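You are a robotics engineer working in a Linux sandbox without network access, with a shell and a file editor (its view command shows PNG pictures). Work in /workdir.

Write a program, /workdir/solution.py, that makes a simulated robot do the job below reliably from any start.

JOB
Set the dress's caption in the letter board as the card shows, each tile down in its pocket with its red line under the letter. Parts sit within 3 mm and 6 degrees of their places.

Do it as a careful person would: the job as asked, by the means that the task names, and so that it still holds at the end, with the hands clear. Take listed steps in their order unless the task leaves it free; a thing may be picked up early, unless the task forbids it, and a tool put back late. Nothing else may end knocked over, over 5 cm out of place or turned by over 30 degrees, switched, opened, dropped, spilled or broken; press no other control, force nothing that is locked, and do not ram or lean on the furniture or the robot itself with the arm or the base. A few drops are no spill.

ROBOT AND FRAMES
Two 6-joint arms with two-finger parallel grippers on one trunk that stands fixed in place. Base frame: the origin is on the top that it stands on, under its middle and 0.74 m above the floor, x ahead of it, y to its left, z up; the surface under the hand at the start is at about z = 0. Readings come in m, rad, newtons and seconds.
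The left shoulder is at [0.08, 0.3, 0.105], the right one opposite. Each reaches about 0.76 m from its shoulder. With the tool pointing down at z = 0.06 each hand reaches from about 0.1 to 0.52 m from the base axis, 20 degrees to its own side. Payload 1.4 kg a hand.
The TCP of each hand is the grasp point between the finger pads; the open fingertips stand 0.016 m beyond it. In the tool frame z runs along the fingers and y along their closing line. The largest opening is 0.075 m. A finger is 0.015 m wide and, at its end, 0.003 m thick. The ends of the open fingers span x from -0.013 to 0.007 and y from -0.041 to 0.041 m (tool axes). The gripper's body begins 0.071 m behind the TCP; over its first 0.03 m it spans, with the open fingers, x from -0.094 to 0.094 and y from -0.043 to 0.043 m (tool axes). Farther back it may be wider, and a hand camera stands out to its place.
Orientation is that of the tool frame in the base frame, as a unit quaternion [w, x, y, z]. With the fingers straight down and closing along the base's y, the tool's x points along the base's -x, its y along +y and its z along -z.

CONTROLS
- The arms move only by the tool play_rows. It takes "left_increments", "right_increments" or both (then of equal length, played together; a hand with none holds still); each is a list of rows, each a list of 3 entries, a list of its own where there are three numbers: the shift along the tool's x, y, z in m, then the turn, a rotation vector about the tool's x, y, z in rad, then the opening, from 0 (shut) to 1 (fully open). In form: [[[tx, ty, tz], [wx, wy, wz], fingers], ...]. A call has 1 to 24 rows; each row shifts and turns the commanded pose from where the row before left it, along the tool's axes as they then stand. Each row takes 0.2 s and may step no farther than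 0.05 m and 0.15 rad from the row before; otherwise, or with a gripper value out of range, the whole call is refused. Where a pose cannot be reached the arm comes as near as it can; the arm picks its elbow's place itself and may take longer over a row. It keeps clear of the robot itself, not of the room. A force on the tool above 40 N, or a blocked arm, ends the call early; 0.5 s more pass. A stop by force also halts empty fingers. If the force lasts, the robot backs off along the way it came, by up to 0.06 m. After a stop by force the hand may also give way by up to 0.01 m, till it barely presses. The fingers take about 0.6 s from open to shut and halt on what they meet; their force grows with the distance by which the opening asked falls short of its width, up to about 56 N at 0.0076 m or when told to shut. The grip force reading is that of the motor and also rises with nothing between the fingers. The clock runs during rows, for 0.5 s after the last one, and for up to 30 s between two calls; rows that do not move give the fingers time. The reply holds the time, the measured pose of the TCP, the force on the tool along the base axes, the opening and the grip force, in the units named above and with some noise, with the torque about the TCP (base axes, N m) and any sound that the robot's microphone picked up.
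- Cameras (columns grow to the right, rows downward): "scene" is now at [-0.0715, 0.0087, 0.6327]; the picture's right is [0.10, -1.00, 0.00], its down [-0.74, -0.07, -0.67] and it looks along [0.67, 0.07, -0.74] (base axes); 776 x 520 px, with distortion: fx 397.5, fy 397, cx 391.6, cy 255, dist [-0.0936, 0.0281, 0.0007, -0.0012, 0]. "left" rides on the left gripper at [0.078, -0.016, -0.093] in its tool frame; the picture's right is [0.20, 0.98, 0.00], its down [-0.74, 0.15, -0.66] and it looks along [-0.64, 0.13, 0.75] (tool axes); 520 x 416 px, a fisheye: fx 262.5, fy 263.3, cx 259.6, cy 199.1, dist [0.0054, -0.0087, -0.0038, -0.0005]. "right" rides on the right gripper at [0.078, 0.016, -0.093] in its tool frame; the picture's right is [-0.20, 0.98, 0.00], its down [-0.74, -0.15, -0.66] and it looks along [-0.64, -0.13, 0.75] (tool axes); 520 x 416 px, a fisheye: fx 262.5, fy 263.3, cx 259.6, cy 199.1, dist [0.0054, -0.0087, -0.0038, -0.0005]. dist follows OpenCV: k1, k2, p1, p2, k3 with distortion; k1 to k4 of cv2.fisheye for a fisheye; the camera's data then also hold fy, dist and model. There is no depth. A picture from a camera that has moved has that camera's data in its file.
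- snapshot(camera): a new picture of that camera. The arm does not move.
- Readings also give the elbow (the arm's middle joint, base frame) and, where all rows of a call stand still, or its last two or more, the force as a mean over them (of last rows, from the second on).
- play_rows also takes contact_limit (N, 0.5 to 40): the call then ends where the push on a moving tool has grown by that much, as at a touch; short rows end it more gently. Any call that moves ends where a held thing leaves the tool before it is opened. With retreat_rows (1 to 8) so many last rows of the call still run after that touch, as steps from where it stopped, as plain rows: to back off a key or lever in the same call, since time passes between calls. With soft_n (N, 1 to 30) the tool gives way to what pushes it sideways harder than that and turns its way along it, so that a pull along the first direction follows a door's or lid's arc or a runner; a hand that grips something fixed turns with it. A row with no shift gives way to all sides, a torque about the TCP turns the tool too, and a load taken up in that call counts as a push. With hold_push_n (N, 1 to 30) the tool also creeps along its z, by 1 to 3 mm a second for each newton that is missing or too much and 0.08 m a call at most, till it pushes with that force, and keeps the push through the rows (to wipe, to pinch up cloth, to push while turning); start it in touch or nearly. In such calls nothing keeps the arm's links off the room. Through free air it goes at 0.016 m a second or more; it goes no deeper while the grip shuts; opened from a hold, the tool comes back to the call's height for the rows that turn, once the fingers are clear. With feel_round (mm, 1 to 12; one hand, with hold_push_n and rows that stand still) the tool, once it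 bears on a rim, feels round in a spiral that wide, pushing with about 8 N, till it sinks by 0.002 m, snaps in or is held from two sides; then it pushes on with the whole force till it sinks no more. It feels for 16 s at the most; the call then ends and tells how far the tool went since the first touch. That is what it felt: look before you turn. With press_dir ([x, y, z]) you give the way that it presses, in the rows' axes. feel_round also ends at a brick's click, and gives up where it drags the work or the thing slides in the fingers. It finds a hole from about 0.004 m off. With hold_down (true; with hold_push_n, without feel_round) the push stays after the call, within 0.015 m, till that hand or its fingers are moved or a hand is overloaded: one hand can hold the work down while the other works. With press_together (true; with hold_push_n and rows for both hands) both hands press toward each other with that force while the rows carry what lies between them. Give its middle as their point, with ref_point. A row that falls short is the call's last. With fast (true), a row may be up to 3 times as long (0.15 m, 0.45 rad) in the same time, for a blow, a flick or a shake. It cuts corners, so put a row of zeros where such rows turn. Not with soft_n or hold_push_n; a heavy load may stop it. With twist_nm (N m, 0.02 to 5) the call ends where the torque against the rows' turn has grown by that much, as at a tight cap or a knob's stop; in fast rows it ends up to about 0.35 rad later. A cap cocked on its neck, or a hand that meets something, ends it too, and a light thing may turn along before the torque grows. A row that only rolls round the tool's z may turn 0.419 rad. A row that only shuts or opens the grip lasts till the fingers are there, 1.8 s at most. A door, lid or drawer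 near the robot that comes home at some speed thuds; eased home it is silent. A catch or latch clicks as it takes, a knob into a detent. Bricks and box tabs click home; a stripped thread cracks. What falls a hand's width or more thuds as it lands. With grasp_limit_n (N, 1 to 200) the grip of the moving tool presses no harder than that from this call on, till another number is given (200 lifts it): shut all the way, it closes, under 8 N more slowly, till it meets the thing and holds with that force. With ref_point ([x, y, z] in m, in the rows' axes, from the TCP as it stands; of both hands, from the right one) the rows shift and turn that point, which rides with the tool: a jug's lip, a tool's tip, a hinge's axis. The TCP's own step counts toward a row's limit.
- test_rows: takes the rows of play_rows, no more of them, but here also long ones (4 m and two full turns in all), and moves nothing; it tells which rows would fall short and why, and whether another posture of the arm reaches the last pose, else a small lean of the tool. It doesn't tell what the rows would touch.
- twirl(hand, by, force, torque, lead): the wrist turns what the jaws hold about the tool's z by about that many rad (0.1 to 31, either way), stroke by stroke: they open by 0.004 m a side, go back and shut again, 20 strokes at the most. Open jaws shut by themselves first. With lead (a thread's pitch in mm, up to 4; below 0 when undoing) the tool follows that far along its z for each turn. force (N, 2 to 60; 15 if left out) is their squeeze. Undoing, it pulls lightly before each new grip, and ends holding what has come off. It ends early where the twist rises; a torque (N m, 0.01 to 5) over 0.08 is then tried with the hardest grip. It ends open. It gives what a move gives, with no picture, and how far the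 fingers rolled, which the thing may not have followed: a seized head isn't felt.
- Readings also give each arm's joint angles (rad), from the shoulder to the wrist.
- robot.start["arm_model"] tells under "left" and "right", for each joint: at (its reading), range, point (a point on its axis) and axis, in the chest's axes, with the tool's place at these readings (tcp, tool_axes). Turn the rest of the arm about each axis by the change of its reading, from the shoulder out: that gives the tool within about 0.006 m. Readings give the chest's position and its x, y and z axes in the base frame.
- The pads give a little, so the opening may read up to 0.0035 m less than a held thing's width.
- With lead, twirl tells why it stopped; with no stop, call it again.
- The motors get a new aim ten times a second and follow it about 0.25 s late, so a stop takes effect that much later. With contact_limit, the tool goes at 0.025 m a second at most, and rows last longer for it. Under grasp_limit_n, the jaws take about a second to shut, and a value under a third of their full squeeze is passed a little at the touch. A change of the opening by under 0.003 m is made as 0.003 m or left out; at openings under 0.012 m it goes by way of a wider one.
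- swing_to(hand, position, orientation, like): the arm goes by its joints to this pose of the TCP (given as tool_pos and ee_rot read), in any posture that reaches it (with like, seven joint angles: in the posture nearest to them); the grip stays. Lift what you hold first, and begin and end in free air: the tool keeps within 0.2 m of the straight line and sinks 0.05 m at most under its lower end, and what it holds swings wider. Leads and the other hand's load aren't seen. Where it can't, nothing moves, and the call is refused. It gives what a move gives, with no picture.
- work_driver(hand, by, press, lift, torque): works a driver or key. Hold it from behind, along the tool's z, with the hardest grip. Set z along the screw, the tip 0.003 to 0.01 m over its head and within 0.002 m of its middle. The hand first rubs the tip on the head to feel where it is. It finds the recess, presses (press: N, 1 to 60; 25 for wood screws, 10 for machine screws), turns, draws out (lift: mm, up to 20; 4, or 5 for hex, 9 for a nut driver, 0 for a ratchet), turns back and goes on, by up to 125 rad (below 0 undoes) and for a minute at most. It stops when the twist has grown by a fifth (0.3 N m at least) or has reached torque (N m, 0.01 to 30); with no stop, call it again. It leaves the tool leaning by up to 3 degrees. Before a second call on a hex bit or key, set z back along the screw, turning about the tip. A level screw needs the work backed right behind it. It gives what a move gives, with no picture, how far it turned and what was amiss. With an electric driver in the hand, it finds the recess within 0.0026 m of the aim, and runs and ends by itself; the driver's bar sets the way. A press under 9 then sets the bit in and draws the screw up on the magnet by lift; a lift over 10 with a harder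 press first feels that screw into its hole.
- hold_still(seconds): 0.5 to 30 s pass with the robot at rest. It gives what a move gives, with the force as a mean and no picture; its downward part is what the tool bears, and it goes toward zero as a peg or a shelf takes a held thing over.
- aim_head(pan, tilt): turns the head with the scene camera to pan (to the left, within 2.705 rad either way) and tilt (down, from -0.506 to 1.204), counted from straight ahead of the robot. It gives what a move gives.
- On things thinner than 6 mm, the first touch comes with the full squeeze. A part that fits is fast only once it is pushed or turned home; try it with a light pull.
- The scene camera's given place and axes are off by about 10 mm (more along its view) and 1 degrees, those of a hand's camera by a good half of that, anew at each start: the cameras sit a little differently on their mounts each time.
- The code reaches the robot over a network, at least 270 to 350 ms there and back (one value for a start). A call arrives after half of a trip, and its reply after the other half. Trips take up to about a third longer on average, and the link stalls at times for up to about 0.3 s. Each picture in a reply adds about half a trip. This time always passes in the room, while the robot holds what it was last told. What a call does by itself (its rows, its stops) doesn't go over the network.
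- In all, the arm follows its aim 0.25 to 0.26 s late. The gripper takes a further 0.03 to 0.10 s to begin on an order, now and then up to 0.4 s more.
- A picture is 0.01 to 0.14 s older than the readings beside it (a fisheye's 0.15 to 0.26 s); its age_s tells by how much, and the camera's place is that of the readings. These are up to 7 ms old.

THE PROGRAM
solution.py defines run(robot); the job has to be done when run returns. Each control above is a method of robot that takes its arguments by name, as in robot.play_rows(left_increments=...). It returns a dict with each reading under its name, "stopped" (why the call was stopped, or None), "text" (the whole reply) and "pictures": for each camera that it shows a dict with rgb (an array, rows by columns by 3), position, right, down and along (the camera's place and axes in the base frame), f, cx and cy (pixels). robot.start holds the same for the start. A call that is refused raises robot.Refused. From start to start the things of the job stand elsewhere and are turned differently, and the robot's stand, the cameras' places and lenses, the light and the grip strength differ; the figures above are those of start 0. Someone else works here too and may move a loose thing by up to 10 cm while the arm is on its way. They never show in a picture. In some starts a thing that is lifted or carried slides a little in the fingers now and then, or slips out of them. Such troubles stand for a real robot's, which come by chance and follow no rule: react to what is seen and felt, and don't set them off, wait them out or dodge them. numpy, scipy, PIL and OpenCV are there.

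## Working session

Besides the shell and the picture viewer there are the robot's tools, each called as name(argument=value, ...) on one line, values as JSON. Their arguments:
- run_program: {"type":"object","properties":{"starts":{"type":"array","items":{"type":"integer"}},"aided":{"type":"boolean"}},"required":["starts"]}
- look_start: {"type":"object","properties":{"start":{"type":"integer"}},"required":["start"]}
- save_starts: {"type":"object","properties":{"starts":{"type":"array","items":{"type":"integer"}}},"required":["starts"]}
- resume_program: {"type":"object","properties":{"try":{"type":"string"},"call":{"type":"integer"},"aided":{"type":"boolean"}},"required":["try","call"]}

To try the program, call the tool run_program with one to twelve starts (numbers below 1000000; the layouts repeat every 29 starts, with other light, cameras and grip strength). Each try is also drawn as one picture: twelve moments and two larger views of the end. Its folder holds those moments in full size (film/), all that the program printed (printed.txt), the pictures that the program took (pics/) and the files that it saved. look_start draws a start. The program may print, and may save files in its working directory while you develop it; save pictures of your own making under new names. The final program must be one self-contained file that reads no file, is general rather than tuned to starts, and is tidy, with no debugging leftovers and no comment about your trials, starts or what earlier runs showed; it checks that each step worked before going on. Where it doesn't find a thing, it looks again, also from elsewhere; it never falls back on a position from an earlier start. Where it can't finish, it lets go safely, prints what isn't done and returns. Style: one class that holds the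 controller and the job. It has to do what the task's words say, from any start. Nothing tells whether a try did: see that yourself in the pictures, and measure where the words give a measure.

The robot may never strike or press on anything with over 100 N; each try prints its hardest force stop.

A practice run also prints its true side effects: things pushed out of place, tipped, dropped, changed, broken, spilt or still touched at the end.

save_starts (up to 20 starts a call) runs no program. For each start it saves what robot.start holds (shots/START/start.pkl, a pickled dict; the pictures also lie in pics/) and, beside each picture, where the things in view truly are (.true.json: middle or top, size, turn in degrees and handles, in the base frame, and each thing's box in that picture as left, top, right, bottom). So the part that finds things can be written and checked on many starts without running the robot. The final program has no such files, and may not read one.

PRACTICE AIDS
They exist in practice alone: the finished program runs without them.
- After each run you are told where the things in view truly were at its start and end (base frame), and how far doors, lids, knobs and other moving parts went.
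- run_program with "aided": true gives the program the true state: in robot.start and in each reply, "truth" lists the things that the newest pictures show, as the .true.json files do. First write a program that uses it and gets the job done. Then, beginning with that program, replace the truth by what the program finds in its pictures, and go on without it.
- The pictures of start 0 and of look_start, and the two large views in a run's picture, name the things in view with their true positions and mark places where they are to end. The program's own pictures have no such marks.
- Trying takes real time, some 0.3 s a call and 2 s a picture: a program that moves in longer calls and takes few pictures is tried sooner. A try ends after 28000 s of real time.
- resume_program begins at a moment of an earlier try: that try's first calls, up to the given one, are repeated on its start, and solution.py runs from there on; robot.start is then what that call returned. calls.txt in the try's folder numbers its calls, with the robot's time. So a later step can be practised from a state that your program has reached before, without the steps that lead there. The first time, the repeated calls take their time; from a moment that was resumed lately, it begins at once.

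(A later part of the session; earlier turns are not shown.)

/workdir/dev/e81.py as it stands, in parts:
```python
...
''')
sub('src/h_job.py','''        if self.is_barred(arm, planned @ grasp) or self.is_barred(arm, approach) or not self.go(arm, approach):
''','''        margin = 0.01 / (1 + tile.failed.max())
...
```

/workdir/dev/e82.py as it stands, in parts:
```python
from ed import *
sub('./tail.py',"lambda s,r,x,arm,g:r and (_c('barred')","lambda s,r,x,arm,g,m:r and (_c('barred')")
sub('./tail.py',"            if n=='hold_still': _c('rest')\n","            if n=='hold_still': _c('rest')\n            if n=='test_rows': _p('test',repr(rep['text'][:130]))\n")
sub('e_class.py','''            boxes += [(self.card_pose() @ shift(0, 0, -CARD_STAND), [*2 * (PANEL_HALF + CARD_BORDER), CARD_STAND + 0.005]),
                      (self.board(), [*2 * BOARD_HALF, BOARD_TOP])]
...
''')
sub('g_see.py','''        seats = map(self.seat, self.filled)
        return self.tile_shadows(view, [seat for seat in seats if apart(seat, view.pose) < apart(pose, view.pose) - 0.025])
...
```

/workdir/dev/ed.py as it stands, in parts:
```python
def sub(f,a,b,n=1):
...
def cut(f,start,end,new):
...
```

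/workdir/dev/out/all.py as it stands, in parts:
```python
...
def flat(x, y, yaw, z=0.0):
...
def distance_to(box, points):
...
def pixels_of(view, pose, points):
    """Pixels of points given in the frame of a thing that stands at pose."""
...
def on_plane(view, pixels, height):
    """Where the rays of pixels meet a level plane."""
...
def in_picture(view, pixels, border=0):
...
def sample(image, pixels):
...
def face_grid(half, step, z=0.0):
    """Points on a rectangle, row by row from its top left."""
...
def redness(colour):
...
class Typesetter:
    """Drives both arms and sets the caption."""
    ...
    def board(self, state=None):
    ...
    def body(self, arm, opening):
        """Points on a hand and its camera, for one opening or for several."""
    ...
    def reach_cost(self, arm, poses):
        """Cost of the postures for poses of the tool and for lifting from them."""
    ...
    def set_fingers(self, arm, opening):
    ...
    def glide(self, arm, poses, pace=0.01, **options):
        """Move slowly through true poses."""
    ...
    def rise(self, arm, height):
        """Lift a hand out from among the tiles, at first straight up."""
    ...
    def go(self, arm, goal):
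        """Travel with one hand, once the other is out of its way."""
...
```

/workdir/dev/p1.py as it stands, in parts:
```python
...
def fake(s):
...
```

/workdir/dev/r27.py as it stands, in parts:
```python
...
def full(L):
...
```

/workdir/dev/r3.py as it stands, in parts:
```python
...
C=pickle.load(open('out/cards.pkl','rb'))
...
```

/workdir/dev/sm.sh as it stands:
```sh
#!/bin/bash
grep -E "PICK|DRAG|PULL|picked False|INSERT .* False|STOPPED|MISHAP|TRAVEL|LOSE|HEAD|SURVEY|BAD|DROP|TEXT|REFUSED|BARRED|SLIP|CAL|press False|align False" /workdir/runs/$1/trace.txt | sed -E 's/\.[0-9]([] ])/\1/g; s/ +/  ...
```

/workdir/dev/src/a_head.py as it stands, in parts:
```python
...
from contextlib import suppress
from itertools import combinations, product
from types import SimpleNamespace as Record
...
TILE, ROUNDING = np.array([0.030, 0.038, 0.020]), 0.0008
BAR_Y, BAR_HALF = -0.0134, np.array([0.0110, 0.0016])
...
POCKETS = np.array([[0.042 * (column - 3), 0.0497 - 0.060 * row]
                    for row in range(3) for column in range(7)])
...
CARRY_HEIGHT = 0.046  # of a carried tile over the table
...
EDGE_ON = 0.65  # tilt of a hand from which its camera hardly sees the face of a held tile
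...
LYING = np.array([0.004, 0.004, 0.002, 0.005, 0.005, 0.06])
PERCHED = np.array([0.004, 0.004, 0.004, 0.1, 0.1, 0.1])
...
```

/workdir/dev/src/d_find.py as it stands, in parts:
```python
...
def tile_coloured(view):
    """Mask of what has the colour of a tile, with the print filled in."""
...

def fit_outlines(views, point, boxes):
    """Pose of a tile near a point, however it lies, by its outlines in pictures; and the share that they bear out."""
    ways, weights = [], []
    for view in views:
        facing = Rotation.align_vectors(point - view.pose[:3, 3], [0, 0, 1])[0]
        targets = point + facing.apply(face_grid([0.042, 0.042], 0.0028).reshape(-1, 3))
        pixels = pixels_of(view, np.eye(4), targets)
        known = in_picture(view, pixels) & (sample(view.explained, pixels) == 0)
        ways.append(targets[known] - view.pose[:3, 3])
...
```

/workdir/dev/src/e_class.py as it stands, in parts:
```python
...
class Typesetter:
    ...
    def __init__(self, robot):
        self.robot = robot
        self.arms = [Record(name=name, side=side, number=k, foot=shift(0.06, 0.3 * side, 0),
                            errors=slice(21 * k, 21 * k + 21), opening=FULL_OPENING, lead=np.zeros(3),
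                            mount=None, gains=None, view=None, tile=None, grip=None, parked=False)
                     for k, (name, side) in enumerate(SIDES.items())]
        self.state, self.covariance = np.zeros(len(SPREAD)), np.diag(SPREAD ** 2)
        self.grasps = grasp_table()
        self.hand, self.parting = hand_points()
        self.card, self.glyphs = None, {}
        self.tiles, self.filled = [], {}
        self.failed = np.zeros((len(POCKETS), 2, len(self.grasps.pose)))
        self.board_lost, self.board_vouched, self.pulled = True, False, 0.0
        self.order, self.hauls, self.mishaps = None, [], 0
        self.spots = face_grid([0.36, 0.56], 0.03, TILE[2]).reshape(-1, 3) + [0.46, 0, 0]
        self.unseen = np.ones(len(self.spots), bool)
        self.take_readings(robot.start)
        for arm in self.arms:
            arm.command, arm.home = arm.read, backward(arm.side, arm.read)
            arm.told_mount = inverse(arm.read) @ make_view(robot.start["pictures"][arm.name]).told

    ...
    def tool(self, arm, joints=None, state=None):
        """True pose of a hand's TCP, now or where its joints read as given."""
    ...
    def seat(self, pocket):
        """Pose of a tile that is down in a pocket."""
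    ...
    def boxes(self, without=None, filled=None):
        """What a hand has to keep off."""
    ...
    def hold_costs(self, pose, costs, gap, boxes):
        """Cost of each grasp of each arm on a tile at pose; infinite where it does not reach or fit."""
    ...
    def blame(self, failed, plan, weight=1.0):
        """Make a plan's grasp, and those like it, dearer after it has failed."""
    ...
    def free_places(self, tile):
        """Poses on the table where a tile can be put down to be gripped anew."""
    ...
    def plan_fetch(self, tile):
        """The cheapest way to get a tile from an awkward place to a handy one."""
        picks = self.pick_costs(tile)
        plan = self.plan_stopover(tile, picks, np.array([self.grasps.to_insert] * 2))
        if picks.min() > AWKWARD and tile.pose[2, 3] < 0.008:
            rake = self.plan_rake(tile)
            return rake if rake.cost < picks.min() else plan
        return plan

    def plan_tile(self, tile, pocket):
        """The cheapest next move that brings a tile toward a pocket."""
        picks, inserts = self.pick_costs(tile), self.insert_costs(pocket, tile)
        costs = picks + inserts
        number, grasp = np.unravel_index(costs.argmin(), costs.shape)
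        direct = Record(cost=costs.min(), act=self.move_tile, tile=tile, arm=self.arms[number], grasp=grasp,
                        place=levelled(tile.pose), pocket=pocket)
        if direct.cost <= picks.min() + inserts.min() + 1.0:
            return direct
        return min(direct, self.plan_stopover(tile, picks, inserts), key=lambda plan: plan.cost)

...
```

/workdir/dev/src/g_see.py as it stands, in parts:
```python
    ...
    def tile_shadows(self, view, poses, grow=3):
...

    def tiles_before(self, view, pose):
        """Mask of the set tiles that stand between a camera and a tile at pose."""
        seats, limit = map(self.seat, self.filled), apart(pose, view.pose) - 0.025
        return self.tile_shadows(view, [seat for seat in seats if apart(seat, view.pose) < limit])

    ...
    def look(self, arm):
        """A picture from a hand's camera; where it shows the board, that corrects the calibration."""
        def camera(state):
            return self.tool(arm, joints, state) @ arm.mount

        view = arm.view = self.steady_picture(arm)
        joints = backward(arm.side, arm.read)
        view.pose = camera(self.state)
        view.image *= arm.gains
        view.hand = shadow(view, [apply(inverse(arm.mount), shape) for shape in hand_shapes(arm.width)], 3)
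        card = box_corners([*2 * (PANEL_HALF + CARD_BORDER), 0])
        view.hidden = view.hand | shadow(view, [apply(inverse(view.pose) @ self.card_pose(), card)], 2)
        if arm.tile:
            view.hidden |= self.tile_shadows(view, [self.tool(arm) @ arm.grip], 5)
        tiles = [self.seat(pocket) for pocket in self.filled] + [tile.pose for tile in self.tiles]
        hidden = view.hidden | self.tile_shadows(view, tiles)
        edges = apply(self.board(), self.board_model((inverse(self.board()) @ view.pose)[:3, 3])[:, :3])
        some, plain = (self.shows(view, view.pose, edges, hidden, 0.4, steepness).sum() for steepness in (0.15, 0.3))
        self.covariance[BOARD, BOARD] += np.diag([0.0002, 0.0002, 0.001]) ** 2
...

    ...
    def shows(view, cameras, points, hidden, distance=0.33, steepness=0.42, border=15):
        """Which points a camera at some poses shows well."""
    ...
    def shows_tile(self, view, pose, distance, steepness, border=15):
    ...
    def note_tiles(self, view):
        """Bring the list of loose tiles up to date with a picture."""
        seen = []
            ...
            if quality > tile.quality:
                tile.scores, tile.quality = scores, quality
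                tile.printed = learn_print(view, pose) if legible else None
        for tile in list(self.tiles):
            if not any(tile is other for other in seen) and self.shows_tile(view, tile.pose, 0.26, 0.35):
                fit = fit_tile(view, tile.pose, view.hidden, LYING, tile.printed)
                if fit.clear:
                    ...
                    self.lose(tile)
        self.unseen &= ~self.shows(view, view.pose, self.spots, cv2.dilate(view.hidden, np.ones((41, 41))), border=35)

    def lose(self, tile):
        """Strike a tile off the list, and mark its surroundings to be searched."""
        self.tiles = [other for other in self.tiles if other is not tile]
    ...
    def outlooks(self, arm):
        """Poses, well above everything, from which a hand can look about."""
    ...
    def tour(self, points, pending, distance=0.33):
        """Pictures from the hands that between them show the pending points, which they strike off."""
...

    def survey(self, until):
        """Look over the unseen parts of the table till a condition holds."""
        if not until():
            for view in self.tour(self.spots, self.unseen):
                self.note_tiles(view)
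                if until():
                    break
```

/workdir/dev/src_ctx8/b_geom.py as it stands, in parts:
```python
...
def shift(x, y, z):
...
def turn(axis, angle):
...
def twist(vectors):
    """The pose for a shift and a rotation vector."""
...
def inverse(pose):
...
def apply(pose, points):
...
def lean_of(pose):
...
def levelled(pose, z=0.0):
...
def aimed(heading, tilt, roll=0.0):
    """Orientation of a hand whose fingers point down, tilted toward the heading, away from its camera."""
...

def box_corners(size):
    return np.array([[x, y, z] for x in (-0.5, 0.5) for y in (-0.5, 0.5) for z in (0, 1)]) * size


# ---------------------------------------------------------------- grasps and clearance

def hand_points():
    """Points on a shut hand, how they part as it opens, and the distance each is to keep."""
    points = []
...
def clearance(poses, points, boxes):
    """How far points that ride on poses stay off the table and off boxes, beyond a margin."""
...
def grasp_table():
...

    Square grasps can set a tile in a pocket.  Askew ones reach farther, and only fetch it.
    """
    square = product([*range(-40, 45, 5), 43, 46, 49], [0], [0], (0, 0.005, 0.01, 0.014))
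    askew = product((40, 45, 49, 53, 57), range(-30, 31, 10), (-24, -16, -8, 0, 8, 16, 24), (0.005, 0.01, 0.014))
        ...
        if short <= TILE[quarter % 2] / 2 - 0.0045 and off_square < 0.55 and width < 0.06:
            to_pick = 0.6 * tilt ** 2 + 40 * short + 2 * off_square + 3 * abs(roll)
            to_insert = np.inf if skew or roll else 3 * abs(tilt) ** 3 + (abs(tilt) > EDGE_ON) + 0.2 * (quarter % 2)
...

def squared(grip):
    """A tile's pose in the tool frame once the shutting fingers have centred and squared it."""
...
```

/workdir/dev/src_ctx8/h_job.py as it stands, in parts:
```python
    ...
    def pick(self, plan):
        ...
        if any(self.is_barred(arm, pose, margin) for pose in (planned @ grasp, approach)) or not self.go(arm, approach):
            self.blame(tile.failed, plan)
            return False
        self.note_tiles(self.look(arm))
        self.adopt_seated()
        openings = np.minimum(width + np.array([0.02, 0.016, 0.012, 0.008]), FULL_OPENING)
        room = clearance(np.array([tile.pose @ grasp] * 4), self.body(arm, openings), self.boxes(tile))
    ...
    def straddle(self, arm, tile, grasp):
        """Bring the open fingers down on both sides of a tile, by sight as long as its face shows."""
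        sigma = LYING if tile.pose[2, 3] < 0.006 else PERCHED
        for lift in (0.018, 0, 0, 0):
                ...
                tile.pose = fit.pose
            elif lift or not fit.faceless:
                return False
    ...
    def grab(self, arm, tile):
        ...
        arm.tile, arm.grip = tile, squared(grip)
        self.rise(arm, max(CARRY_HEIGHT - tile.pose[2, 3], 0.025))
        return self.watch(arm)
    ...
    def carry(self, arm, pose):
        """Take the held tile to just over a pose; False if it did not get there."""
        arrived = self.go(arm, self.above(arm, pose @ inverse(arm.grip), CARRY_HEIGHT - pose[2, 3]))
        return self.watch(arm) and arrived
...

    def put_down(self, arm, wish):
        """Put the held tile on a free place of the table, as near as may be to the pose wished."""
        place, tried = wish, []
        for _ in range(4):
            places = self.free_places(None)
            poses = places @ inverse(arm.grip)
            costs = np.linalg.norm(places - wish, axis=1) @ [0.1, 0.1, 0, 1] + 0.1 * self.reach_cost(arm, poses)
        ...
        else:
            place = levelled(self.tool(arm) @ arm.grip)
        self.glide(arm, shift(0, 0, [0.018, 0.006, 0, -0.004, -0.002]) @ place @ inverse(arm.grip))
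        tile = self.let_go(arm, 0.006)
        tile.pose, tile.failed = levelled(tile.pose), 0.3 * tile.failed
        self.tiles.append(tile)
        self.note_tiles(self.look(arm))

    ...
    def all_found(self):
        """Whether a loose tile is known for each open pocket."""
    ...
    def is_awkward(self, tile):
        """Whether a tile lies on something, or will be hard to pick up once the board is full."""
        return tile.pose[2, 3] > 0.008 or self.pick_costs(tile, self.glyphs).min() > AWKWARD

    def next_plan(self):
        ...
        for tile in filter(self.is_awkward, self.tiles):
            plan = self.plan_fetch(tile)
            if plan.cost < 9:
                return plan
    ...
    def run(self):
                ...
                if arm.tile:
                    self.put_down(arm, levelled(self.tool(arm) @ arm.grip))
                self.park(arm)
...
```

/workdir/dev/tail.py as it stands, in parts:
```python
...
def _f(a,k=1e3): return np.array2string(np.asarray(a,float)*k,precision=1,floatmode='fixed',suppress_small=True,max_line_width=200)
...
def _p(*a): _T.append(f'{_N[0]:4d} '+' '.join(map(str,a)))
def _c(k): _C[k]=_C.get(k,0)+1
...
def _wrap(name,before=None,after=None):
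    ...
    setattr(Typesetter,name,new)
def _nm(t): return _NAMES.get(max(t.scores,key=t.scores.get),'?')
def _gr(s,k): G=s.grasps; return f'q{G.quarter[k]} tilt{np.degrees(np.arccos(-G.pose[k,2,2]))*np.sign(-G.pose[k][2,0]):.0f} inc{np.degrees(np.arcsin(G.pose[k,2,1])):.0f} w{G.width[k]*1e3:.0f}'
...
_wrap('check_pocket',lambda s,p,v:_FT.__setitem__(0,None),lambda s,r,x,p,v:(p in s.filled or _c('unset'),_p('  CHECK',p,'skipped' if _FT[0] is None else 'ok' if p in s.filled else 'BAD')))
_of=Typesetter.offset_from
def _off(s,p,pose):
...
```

View /workdir/dev/out/a.png

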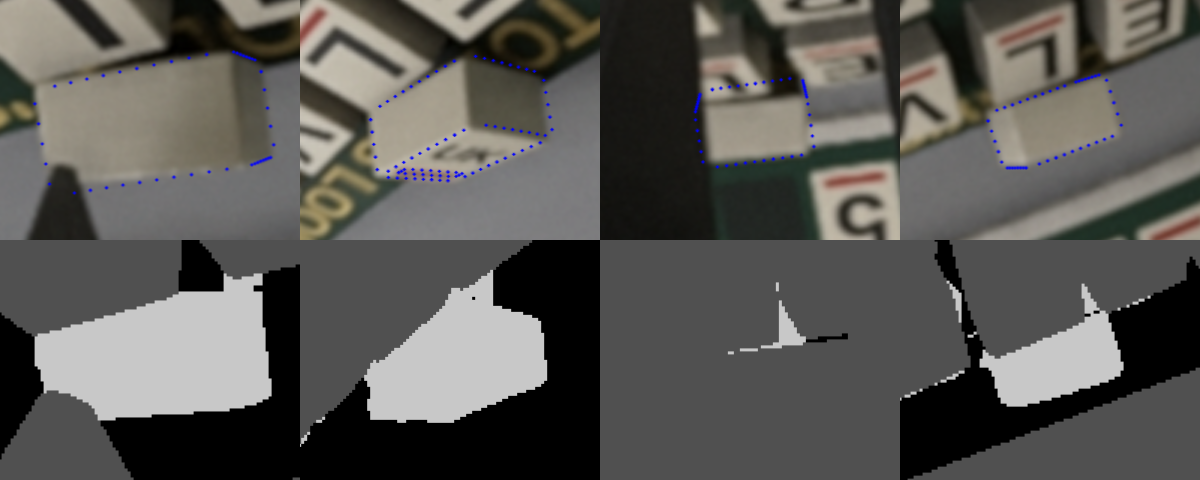

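```bash
cd /workdir/dev; cat > e83.py <<'EOF'
from ed import *
# geometry
sub('b_geom.py','''def box_corners(size):
    return np.array([[x, y, z] for x in (-0.5, 0.5) for y in (-0.5, 0.5) for z in (0, 1)]) * size
''','''def box_corners(size):
    return np.array([[x, y, z] for x in (-0.5, 0.5) for y in (-0.5, 0.5) for z in (0, 1)]) * size


def bottom_of(pose):
    """Height of a tile's lowest corner."""
    return apply(pose, box_corners(TILE))[:, 2].min()
''')
sub('b_geom.py','''    Square grasps can set a tile in a pocket.  Askew ones reach farther, and only fetch it.
''','''    Square grasps can set a tile in a pocket.  Askew ones reach farther, and only fetch it.
    The rest come from all round, to right a tile that has tumbled.
''')
cut('b_geom.py','            to_pick = 0.6 * tilt ** 2','def squared','''            to_right = 40 * short + 2 * off_square + 3 * abs(roll)
            to_insert = np.inf if skew or roll else 3 * abs(tilt) ** 3 + (abs(tilt) > EDGE_ON) + 0.2 * (quarter % 2)
            rows.append((pose, width, quarter, to_right, to_right + 0.6 * tilt ** 2, to_insert))
    axes = [turn("z", k * np.pi / 2) for k in range(4)] + [turn("x", k * np.pi / 2) for k in (1, 3)]
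    for (k, axis), tilt, short in product(enumerate(axes), np.radians(range(0, 360, 10)), (0, 0.005)):
        pose = shift(0, 0, TILE[2] / 2) @ axis @ aimed(0, tilt) @ shift(0, 0, -0.016 - short)
        width, depth = TILE @ np.abs(pose[:3, 1:3])
        if depth / 2 - short > 0.009:
            rows.append((pose, width, 4 + k, 40 * short, np.inf, np.inf))
    names = "pose", "width", "quarter", "to_right", "to_pick", "to_insert"
    return Record(**dict(zip(names, map(np.array, zip(*rows)))))


''')
# finding
cut('d_find.py','def fit_outlines',None,'''def odd_patches(view):
    """Places of what has a tile's colour and size in a picture, but is none of the known tiles."""
    mask = cv2.morphologyEx(tile_coloured(view) & ~view.explained, cv2.MORPH_OPEN, np.ones((5, 5)))
    _, _, stats, middles = cv2.connectedComponentsWithStats(mask)
    for area, middle in zip(stats[1:, cv2.CC_STAT_AREA], middles[1:]):
        point = np.append(on_plane(view, middle, 0.024)[0], 0.024)
        distance = np.linalg.norm(point - view.pose[:3, 3])
        if distance < 0.36 and 0.0002 < area * (distance / view.focal[0]) ** 2 < 0.003:
            yield point


def fit_outlines(views, point, boxes):
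    """Pose of a tile near a point, however it lies, by its outlines in several pictures; or None."""
    ways, weights = [], []
    for view in views:
        facing = Rotation.align_vectors(point - view.pose[:3, 3], [0, 0, 1])[0]
        targets = point + facing.apply(face_grid([0.048, 0.048], 0.0025).reshape(-1, 3))
        pixels = pixels_of(view, np.eye(4), targets)
        telling = in_picture(view, pixels) & (sample(view.explained, pixels) == 0)
        ways.append(targets[telling] - view.pose[:3, 3])
        weights.append(np.where(sample(tile_coloured(view), pixels)[telling], 1.0, -1.0))
    weights, underside = np.concatenate(weights), shift(0, 0, -TILE[2] / 2)
    surface = np.array(list(product((-0.5, 0, 0.5), repeat=3))) * TILE

    def covered(middles, grow=0.0):
        back, hits = inverse(middles), []
        for view, way in zip(views, ways):
            rate = 1 / (way @ np.swapaxes(back[:, :3, :3], 1, 2))
            middle, half = -apply(back, view.pose[None, :3, 3]) * rate, (TILE / 2 + grow) * np.abs(rate)
            hits.append((middle - half).max(-1) < (middle + half).min(-1))
        return np.concatenate(hits, 1)

    def cost(steps):
        middles = shift(*point) @ twist(steps.T)
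        afloat = np.maximum(np.abs(clearance(middles, surface, boxes)) - 0.002, 0)
        return 4000 * len(views) * afloat - covered(middles) @ weights

    best = differential_evolution(cost, [(-0.024, 0.024)] * 3 + [(-1.7, 1.7)] * 3, popsize=25, maxiter=90, seed=0,
                                  polish=False, vectorized=True, updating="deferred")
    middle = shift(*point) @ twist(best.x[None])
    inside, about = covered(middle)[0], covered(middle, 0.005)[0]
    if np.sum(inside & (weights > 0)) < 0.7 * max(np.sum(inside | about & (weights > 0)), 200):
        return None
    flips = middle @ twist(np.pi * np.eye(6)[3:]) @ underside
    return max([middle[0] @ underside, *flips], key=lambda pose: sum(red_evidence(view, pose) for view in views))


def red_evidence(view, pose):
    """How much a picture speaks for, or against, the red line being where a tile at pose has it."""
    eye = (inverse(pose) @ view.pose)[:3, 3] - [0, 0, TILE[2]]
    pixels = pixels_of(view, pose, face_grid(BAR_HALF + 0.003, 0.001, TILE[2]).reshape(-1, 3) + [0, BAR_Y, 0])
    shown = sample(view.explained, pixels) == 0
    red = np.percentile(redness(sample(view.image, pixels)) * shown, 90)
    return max(eye[2] / np.linalg.norm(eye) - 0.1, 0) * shown.mean() * (red - 0.14)
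''')
# planning
sub('e_class.py','''        self.tiles, self.filled = [], {}
        self.failed = np.zeros((len(POCKETS), 2, len(self.grasps.pose)))
''','''        self.tiles, self.filled, self.views = [], {}, []
        self.failed = np.zeros((len(POCKETS), 2, len(self.grasps.pose)))
        self.fumbled = np.zeros((2, len(self.grasps.pose)))
''')
sub('e_class.py','''    def plan_tile(self, tile, pocket):''','''    def plan_righting(self, tile):
        """The cheapest way to lay a tumbled tile in a handy place, face up or as near to that as one grasp allows."""
        grasps, tilts = self.grasps, np.radians(np.arange(-40, 41, 5))
        lies = aimed(0, tilts) @ inverse(grasps.pose)[:, None]
        lean, turns = np.arccos(np.abs(lies[..., 2, :3]).max(-1).clip(0, 1)), 1 - np.round(lies[..., 2, 2])
        to_lay = np.where(lean < 0.36, 4 * turns + 3 * lean + 0.6 * tilts ** 2, np.inf)
        slant = np.pi - lean_of(tile.pose @ grasps.pose)
        costs = grasps.to_right + 0.6 * slant ** 2 + to_lay.min(1) + tile.failed
        costs = self.hold_costs(tile.pose, costs, 0.004, self.boxes(tile))
        number, grasp = np.unravel_index(costs.argmin(), costs.shape)
        arm, lie = self.arms[number], lies[grasp, to_lay[grasp].argmin()]
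        return Record(cost=costs.min(), act=self.move_tile, tile=tile, arm=arm, grasp=grasp,
                      place=shift(0.34, 0.25 * arm.side, -bottom_of(lie)) @ lie, pocket=None)

    def plan_tile(self, tile, pocket):''')
sub('e_class.py','''        """The cheapest way to get a tile from an awkward place to a handy one."""
''','''        """The cheapest way to get a tile from an awkward place to a handy one."""
        if tile.tumbled:
            return self.plan_righting(tile)
''')
# seeing
sub('g_see.py','''    def tiles_before(self, view, pose):''','''    def known_tiles(self, view):
        """Mask of all the tiles whose places are known."""
        return self.tile_shadows(view, [*map(self.seat, self.filled), *(tile.pose for tile in self.tiles)])

    def tiles_before(self, view, pose):''')
sub('g_see.py','''        tiles = [self.seat(pocket) for pocket in self.filled] + [tile.pose for tile in self.tiles]
        hidden = view.hidden | self.tile_shadows(view, tiles)
''','''        hidden = view.hidden | self.known_tiles(view)
''')
sub('g_see.py','''                tile.scores, tile.quality = scores, quality
''','''                tile.scores, tile.quality, tile.tumbled = scores, quality, False
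''')
sub('g_see.py','''            if not any(tile is other for other in seen) and self.shows_tile(view, tile.pose, 0.26, 0.35):
''','''            if not (tile.tumbled or any(tile is other for other in seen)) and self.shows_tile(view, tile.pose, 0.26, 0.35):
''')
sub('g_see.py','''cv2.dilate(view.hidden, np.ones((41, 41))), border=35)
''','''cv2.dilate(view.hidden, np.ones((41, 41))), border=35)
        view.explained = view.hidden | self.known_tiles(view)
        self.views.append(view)
''')
cut('g_see.py','    def survey(self, until):',None,'''    def survey(self, until):
        """Look over the unseen parts of the table till a condition holds, then at anything odd while a tile lacks."""
        if not until():
            for view in self.tour(self.spots, self.unseen):
                self.note_tiles(view)
                if until():
                    break
        points = [] if self.all_found() else [point for view in self.views for point in self.oddities(view)]
        while points and not self.all_found():
            near = np.linalg.norm(np.array(points)[:, None] - points, axis=-1) < 0.04
            near = near[near.sum(1).argmax()]
            self.examine(np.mean(points, 0, where=near[:, None]))
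            points = list(compress(points, ~near))
        self.views = []

    def oddities(self, view):
        """Places on the table where a picture shows something like a tile that is not known."""
        view.explained |= self.known_tiles(view)
        return [point for point in odd_patches(view) if np.linalg.norm(self.spots - point, axis=1).min() < 0.03]

    def examine(self, point):
        """Look at a place from several sides; a tile that has tumbled there joins the loose ones."""
        arm, views, places = self.arms[int(point[1] < 0)], [], []
        poses = self.outlooks(arm)
        ways = (poses @ arm.mount)[:, :3, 3] - point
        distances = np.linalg.norm(ways, axis=1)
        ways /= distances[:, None]
        hand = cv2.dilate(arm.view.hand, np.ones((71, 71)))
        novelty = self.shows(arm.view, poses @ arm.mount, point[None], hand, 0.36, 0.5, 70)[:, 0]
        for attempt in range(5):
            best = np.argmax(novelty / distances ** 2)
            novelty = np.minimum(novelty, np.linalg.norm(ways - ways[best], axis=1))
            if self.go(arm, poses[best]):
                views.append(self.look(arm))
                self.note_tiles(views[-1])
                places += [place for place in self.oddities(views[-1]) if np.linalg.norm(place - point) < 0.05]
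            if self.all_found() or self.board_lost or attempt and not places:
                return
        pose = fit_outlines(views, np.median(places, 0), self.boxes()) if len(places) > 1 else None
        if pose is not None:
            self.tiles.append(Record(pose=pose, tumbled=True, scores=dict.fromkeys(self.glyphs, 0), quality=-np.inf,
                                     printed=None, failed=self.fumbled))
''')
sub('a_head.py','from itertools import combinations, product','from itertools import combinations, compress, product')
# handling
sub('h_job.py','''        self.blame(tile.failed, plan)
        self.rise(arm, CARRY_HEIGHT)
''','''        self.blame(tile.failed, plan)
        if tile.tumbled:
            self.lose(tile)
        self.rise(arm, CARRY_HEIGHT)
''')
sub('h_job.py','sigma = LYING if tile.pose[2, 3] < 0.006 else PERCHED','sigma = PERCHED if tile.tumbled or tile.pose[2, 3] > 0.006 else LYING')
sub('h_job.py','elif lift or not fit.faceless:','elif not tile.tumbled and (lift or not fit.faceless):')
sub('h_job.py','max(CARRY_HEIGHT - tile.pose[2, 3], 0.025)','max(CARRY_HEIGHT - bottom_of(tile.pose), 0.025)')
sub('h_job.py','CARRY_HEIGHT - pose[2, 3]))','CARRY_HEIGHT - bottom_of(pose)))')
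sub('h_job.py','''        place, tried = wish, []
        for _ in range(4):
            places = self.free_places(None)
''','''        lie, tried = inverse(levelled(wish)) @ wish, []
        for _ in range(4):
            places = self.free_places(None) @ lie
''')
sub('h_job.py','''            place = levelled(self.tool(arm) @ arm.grip)
        self.glide(''','''            place = self.below(arm)
        self.glide(''')
sub('h_job.py','''        tile.pose, tile.failed = levelled(tile.pose), 0.3 * tile.failed
        self.tiles.append(tile)
''','''        if tile.tumbled:
            self.lose(tile)
        else:
            tile.pose, tile.failed = levelled(tile.pose), 0.3 * tile.failed
            self.tiles.append(tile)
''')
sub('h_job.py','''    def put_down(self, arm, wish):''','''    def below(self, arm):
        """Pose of the held tile if it were lowered to the table."""
        pose = self.tool(arm) @ arm.grip
        return shift(0, 0, -bottom_of(pose)) @ pose

    def put_down(self, arm, wish):''')
sub('h_job.py','self.put_down(arm, levelled(self.tool(arm) @ arm.grip))','self.put_down(arm, self.below(arm))')
sub('h_job.py','''        """Whether a tile lies on something, or will be hard to pick up once the board is full."""
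        return tile.pose[2, 3] > 0.008 or''','''        """Whether a tile has tumbled, lies on something, or will be hard to pick up once the board is full."""
        return tile.tumbled or tile.pose[2, 3] > 0.008 or''')
sub('h_job.py','''            plan = self.plan_fetch(tile)
            if plan.cost < 9:''','''            plan = self.plan_fetch(tile)
            if plan.cost < (16 if tile.tumbled else 9):''')
EOF
python e83.py; ./build.sh; cat p1.py | head -30
```

```text
1933 ../solution.py
from lib import *
def fake(s):
    d=load(s); J=Typesetter(Record(start=d)); B,tl=truth(s); J.state[BOARD]=[B[0,3],B[1,3],yaw_of(B)]
    c=None
    for k in (s,s+29):
        try: v=make_view(load(k)['pictures']['scene'])
        except Exception: continue
        v.image*=white_balance(v); c=find_card(v)
        if c is not None:
            f=find_board(v,lambda e:board_edges(e,np.arange(21)),np.zeros(v.image.shape[:2],np.uint8)); c=B@inverse(f.pose)@c; break
    if c is None: c=flat(max(B[0,3]+.27,.7),B[1,3],-np.pi/2,.13)@turn('x',1.05); print('card guessed',s)
    J.card=Record(told=np.eye(4),relative=c); J.glyphs={p:0 for p in [0,1,2,3,4,5,7,8,9,10,11,14,15,16,18,19,20]}
    J.tiles=[Record(pose=T,failed=np.zeros(J.failed.shape[1:]),drags=0) for T in tl]; return J
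def top(J,extra=(),k=520,title=''):
    im=np.full((500,620,3),255,np.uint8); P=lambda p:np.int32(np.stack([310-p[...,1]*k,490-p[...,0]*k],-1))
    for s in(1,-1):
        for r in(.62,.66,.70): cv2.circle(im,tuple(P(np.array([.06,.3*s]))),int(r*k),(220,220,220),1)
    for pose,size in J.boxes(): cv2.polylines(im,[cv2.convexHull(P(apply(pose,box_corners(size))))],True,(0,0,0),1)
    for p in J.glyphs: cv2.polylines(im,[cv2.convexHull(P(apply(J.seat(p),box_corners(TILE))))],True,(0,160,0),1)
    for t in J.tiles: cv2.polylines(im,[P(apply(t.pose,np.array([[-.011,BAR_Y,0],[.011,BAR_Y,0]])))],False,(0,0,255),1)
    for T,c in extra: cv2.polylines(im,[cv2.convexHull(P(apply(T,box_corners(TILE))))],True,c,2)
    cv2.putText(im,title,(4,14),0,.5,0); return im
if __name__=='__main__':
  for s in map(int,sys.argv[1:]):
    J=fake(s); t=time.time(); G=J.grasps; tilt=(np.degrees(np.arccos(-G.pose[:,2,2]))*np.sign(-G.pose[:,2,0])).round().astype(int); inc=np.degrees(np.arcsin(G.pose[:,2,1])).round().astype(int); mis=np.degrees(np.arccos(abs(G.pose[:,:,1]).max(1))).round().astype(int)
    bad=[];hi=[]
    for T in J.tiles:
        c=J.pick_costs(T)
        if np.isinf(c.min()):
            reach=min(J.reach_cost(a,T.pose@G.pose).min() for a in J.arms)
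```

```bash
cd /workdir/dev; cat > p9.py <<'EOF'
from p1 import *
rng=np.random.default_rng(int(sys.argv[1])); from collections import Counter; C=Counter()
def rest(P):
    up=P[2,:3]; k=np.abs(up).argmax(); R=Rotation.align_vectors([0,0,1],P[:3,k]*np.sign(up[k]))[0].as_rotvec()
    c=(P@shift(0,0,.01))[:3,3]; Q=shift(*c)@twist([0,0,0,*R])@shift(*-c)@P; return shift(0,0,-bottom_of(Q))@Q
t0=time.time(); n=0
for s in (0,3,8,13,16):
    J=fake(s); print(len(J.grasps.pose),end=' ')
    for t in J.tiles: t.tumbled=False
    J.tiles=J.tiles[:8]; J.filled={p:0 for p in (0,1,2,3,4,5,9,10,11)}
    for _ in range(8):
        while True:
            xy=rng.uniform([.22,-.4],[.65,.4])
            if min(distance_to(b,np.array([[*xy,.01]]))[0] for b in J.boxes())>.022: break
        kind=rng.integers(5); P=flat(*xy,rng.uniform(-3.14,3.14))@[turn('x',1.571),turn('x',-1.571),turn('y',1.571),turn('y',-1.571),turn('x',3.1416)][kind]; P=rest(P)
        T=Record(pose=P,tumbled=True,failed=np.zeros_like(J.fumbled)); J.tiles.append(T); out=[]
        for it in range(5):
            p=J.plan_righting(T); n+=1
            if not np.isfinite(p.cost): out.append('inf'); break
            arm=p.arm; g=J.grasps.pose[p.grasp]; wish=p.place; lie=inverse(levelled(wish))@wish; places=J.free_places(T)@lie; poses=places@g
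            costs=np.linalg.norm(places-wish,axis=1)@[.1,.1,0,1]+.1*J.reach_cost(arm,poses); order=np.argsort(costs)[:200]
            room=clearance(poses[order],J.body(arm,J.grasps.width[p.grasp]+.012),J.boxes(T)); b=np.argmin(costs[order]+100*np.maximum(.002-room,0))
            out.append(f'{p.cost:.1f}/{np.degrees(np.pi-lean_of(T.pose@g)):.0f}>{np.degrees(np.pi-lean_of(poses[order[b]])):.0f}/{room[b]*1e3:.0f}mm'+('!' if costs[order[b]]>1 else ''))
            T.pose=rest(places[order[b]])
            if T.pose[2,2]>.9: break
        C[kind==4,len(out),T.pose[2,2]>.9]+=1; J.tiles.pop()
        if len(out)>1 or T.pose[2,2]<.9 or rng.random()<.2: print(s,kind,xy.round(2),out)
print(C,(time.time()-t0)/n)
EOF
python p9.py 0
```

```text
2598 0 0 [0.61 0.09] ['4.6/40>40/14mm', '4.0/0>0/18mm', '4.0/0>0/18mm', '4.0/0>0/18mm', '4.0/0>0/18mm']
0 1 [ 0.57 -0.4 ] ['4.1/20>20/16mm', '0.8/50>40/4mm']
0 4 [ 0.53 -0.26] ['4.7/50>40/13mm', '0.7/50>40/8mm']
0 0 [ 0.4  -0.38] ['4.0/0>0/18mm', '4.0/0>0/18mm', '4.0/0>0/18mm', '4.0/0>0/18mm', '4.0/0>0/18mm']
0 2 [ 0.39 -0.29] ['4.0/0>0/14mm', '4.0/0>0/14mm', '4.0/0>0/14mm', '4.0/0>0/14mm', '4.0/0>0/14mm']
card guessed 3
2598 3 2 [0.36 0.08] ['4.0/10>10/13mm', '0.9/50>40/4mm']
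3 0 [0.32 0.3 ] ['0.7/50>40/4mm']
3 0 [0.41 0.24] ['1.1/40>40/7mm']
3 4 [ 0.39 -0.24] ['4.7/50>40/9mm', '1.3/40>40/7mm']
3 3 [0.4 0.1] ['4.0/0>0/14mm', '4.0/0>0/14mm', '4.0/0>0/14mm', '4.0/0>0/14mm', '4.0/0>0/14mm']
2598 8 0 [0.45 0.23] ['4.0/0>0/15mm', '4.0/0>0/15mm', '4.0/0>0/15mm', '4.0/0>0/15mm', '4.0/0>0/15mm']
8 4 [0.62 0.37] ['4.7/50>40/3mm', '4.1/10>10/13mm', '0.9/50>40/3mm']
8 1 [0.6  0.26] ['4.3/30>30/15mm', '4.0/0>0/15mm', '4.0/0>0/15mm', '4.0/0>0/15mm', '4.0/0>0/15mm']
2598 13 1 [0.44 0.34] ['0.7/50>40/8mm']
13 4 [ 0.27 -0.17] ['4.9/50>40/17mm', '0.7/50>40/8mm']
13 2 [ 0.63 -0.1 ] ['4.6/40>40/10mm', '4.0/0>0/14mm', '4.0/0>0/14mm', '4.0/0>0/14mm', '4.0/0>0/14mm']
13 4 [0.48 0.28] ['4.9/50>40/13mm', '0.7/50>40/8mm']
13 0 [ 0.61 -0.37] ['4.3/30>30/15mm', '4.0/0>0/18mm', '4.0/0>0/18mm', '4.0/0>0/18mm', '4.0/0>0/18mm']
2598 16 4 [0.54 0.29] ['4.7/50>40/13mm', '0.7/50>40/8mm']
16 1 [0.51 0.17] ['4.0/10>10/17mm', '4.0/0>0/18mm', '4.0/0>0/18mm', '4.0/0>0/18mm', '4.0/0>0/18mm']
16 2 [0.39 0.33] ['4.0/0>0/14mm', '4.0/0>0/14mm', '4.0/0>0/14mm', '4.0/0>0/14mm', '4.0/0>0/14mm']
Counter({(np.False_, 1, np.True_): 22, (np.False_, 5, np.False_): 10, (np.True_, 2, np.True_): 5, (np.False_, 2, np.True_): 2, (np.True_, 3, np.True_): 1}) 0.2113094919183281
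```

```bash
cd /workdir/dev; cat > e84.py <<'EOF'
from ed import *
cut('e_class.py','    def plan_righting','    def plan_tile','''    def plan_righting(self, tile):
        """The cheapest way to lay a tumbled tile in a handy place, as nearly face up as one grasp allows.

        A tile that stays on its side is to face the robot, so that the next grasp can tip it onto its back.
        """
        grasps, tilts = self.grasps, np.radians(np.arange(-40, 41, 5))
        lies = aimed(0, tilts) @ inverse(grasps.pose)[:, None]
        lean, turns = np.arccos(np.abs(lies[..., 2, :3]).max(-1).clip(0, 1)), 1 - np.round(lies[..., 2, 2])
        to_lay = np.where(lean < 0.36, 4 * turns + 3 * lean + 0.6 * tilts ** 2, np.inf)
        lies, on_side = (values[np.arange(len(lies)), to_lay.argmin(1)] for values in (lies, turns == 1))
        heading = on_side * np.arctan2(lies[:, 1, 2], -lies[:, 0, 2])
        places = [flat(0.36, 0.25 * arm.side, heading, -bottom_of(lies)) @ lies for arm in self.arms]
        costs = [on_side * np.minimum(self.reach_cost(arm, places[arm.number] @ grasps.pose), 2) for arm in self.arms]
        costs += grasps.to_right + 0.6 * (np.pi - lean_of(tile.pose @ grasps.pose)) ** 2 + to_lay.min(1) + tile.failed
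        costs = self.hold_costs(tile.pose, costs, 0.004, self.boxes(tile))
        number, grasp = np.unravel_index(costs.argmin(), costs.shape)
        return Record(cost=costs.min(), act=self.move_tile, tile=tile, arm=self.arms[number], grasp=grasp,
                      place=places[number][grasp], pocket=None)

''')
sub('e_class.py','''        costs = [on_side * np.minimum(self.reach_cost(arm, places[arm.number] @ grasps.pose), 2) for arm in self.arms]
''','''        costs = on_side * np.minimum([self.reach_cost(arm, places[arm.number] @ grasps.pose) for arm in self.arms], 2)
''')
sub('b_geom.py','return apply(pose, box_corners(TILE))[:, 2].min()','return apply(pose, box_corners(TILE))[..., 2].min(-1)')
EOF
python e84.py; sed -i 's/if len(out)>1 or T.pose\[2,2\]<.9 or rng.random()<.2:/if len(out)>2 or T.pose[2,2]<.9 or rng.random()<.1:/' p9.py; python p9.py 0 & python p9.py 1; wait
```

```text
2598 0 3 [0.62 0.25] ['4.8/40>40/10mm', '0.8/50>40/4mm']
card guessed 3
2598 3 1 [0.39 0.31] ['0.7/50>40/8mm']
2598 8 4 [0.27 0.18] ['6.7/50>40/11mm', '1.1/40>40/7mm']
8 1 [0.44 0.34] ['0.7/50>40/8mm']
2598 13 3 [0.24 0.26] ['3.4/38>40/15mm']
13 3 [0.52 0.36] ['4.0/10>10/13mm', '1.1/40>40/7mm']
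2598 16 2 [ 0.45 -0.33] ['4.0/0>0/14mm', '0.7/50>40/8mm']
Counter({(np.False_, 1, np.True_): 20, (np.False_, 2, np.True_): 14, (np.True_, 2, np.True_): 6}) 0.2882086078325907
2598 0 2 [0.64 0.01] ['inf']
0 1 [0.49 0.22] ['1.1/40>40/7mm']
card guessed 3
2598 2598 8 0 [0.3 0.4] ['1.0/50>40/4mm']
2598 2598 Counter({(np.False_, 1, np.True_): 30, (np.False_, 2, np.True_): 7, (np.True_, 2, np.True_): 2, (np.False_, 1, np.False_): 1}) 0.3529596085451087
```

```bash
cd /workdir/dev; cat > x_drop.py <<'EOF'


# ======== practice-only: let the carried tile fall now and then, to try the recovery
import sys as _sys
_RND=np.random.default_rng(); _CARRIES=[0]; _LEFT=[7]; _play=Typesetter.play
def _dplay(s,arm,way,*a,**k):
    if arm.tile and not arm.tile.tumbled and _sys._getframe(1).f_code.co_name=='travel' and len(way)>3:
        _CARRIES[0]+=1
        if _CARRIES[0]>=3 and _LEFT[0]:
            way=np.array(way); u=np.linspace(1,len(way)-1,200); fine=np.array([np.interp(u,np.arange(len(way)),w) for w in way.T]).T
            P=s.tool(arm,fine)@arm.grip; c=P[:,:3,3]*[1,1,0]
            d=np.array([distance_to((levelled(b),[*z[:2],0]),c) for b,z in s.boxes()[5:]])
            edge=np.flatnonzero(((d>.001)&(d<.007)).any(0))
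            if len(edge):
                _CARRIES[0]=0; _LEFT[0]-=1; n=int(_RND.choice(edge)); m=int(u[n])
                _play(s,arm,list(way[:m])+[fine[n]],*a,**k)
                arm.opening=arm.width+.012; _play(s,arm,[fine[n]]*2,*a,**k); s.set_fingers(arm,0)
                _p('SLIP',_nm(arm.tile),_f(P[n,:3,3]),'board',_f((inverse(s.board())@P[n])[:2,3])); _c('slip'); return False
    return _play(s,arm,way,*a,**k)
Typesetter.play=_dplay
EOF
python - <<'EOF'
from ed import *
sub('./tail.py',"def _nm(t): return _NAMES","def _nm(t): return '*' if t.tumbled else _NAMES")
sub('./tail.py',"_of=Typesetter.offset_from","""_wrap('examine',lambda s,p:(_c('examine'),_p('EXAMINE',_f(p)),len(s.tiles))[2],lambda s,r,x,p:_p('EXAMINED',len(s.tiles)-x,*([_f((s.tiles[-1].pose@shift(0,0,.01))[:3,3]),'up',_f(s.tiles[-1].pose[2,:3],1)] if s.tiles and s.tiles[-1].tumbled else [])))
_of=Typesetter.offset_from""")
sub('g_see.py','''            if not (tile.tumbled or any(tile is other for other in seen)) and self.shows_tile(view, tile.pose, 0.26, 0.35):
''','''            missed = not tile.tumbled and not any(tile is other for other in seen)
            if missed and self.shows_tile(view, tile.pose, 0.26, 0.35):
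''')
EOF
sed -i 's/PICK|DRAG/PICK|EXAMINE|DRAG/' sm.sh; ./build.sh x_drop.py;  awk 'length>120{print FILENAME":"FNR": "length}' src/*.py
```

```text
1960 ../solution.py
```

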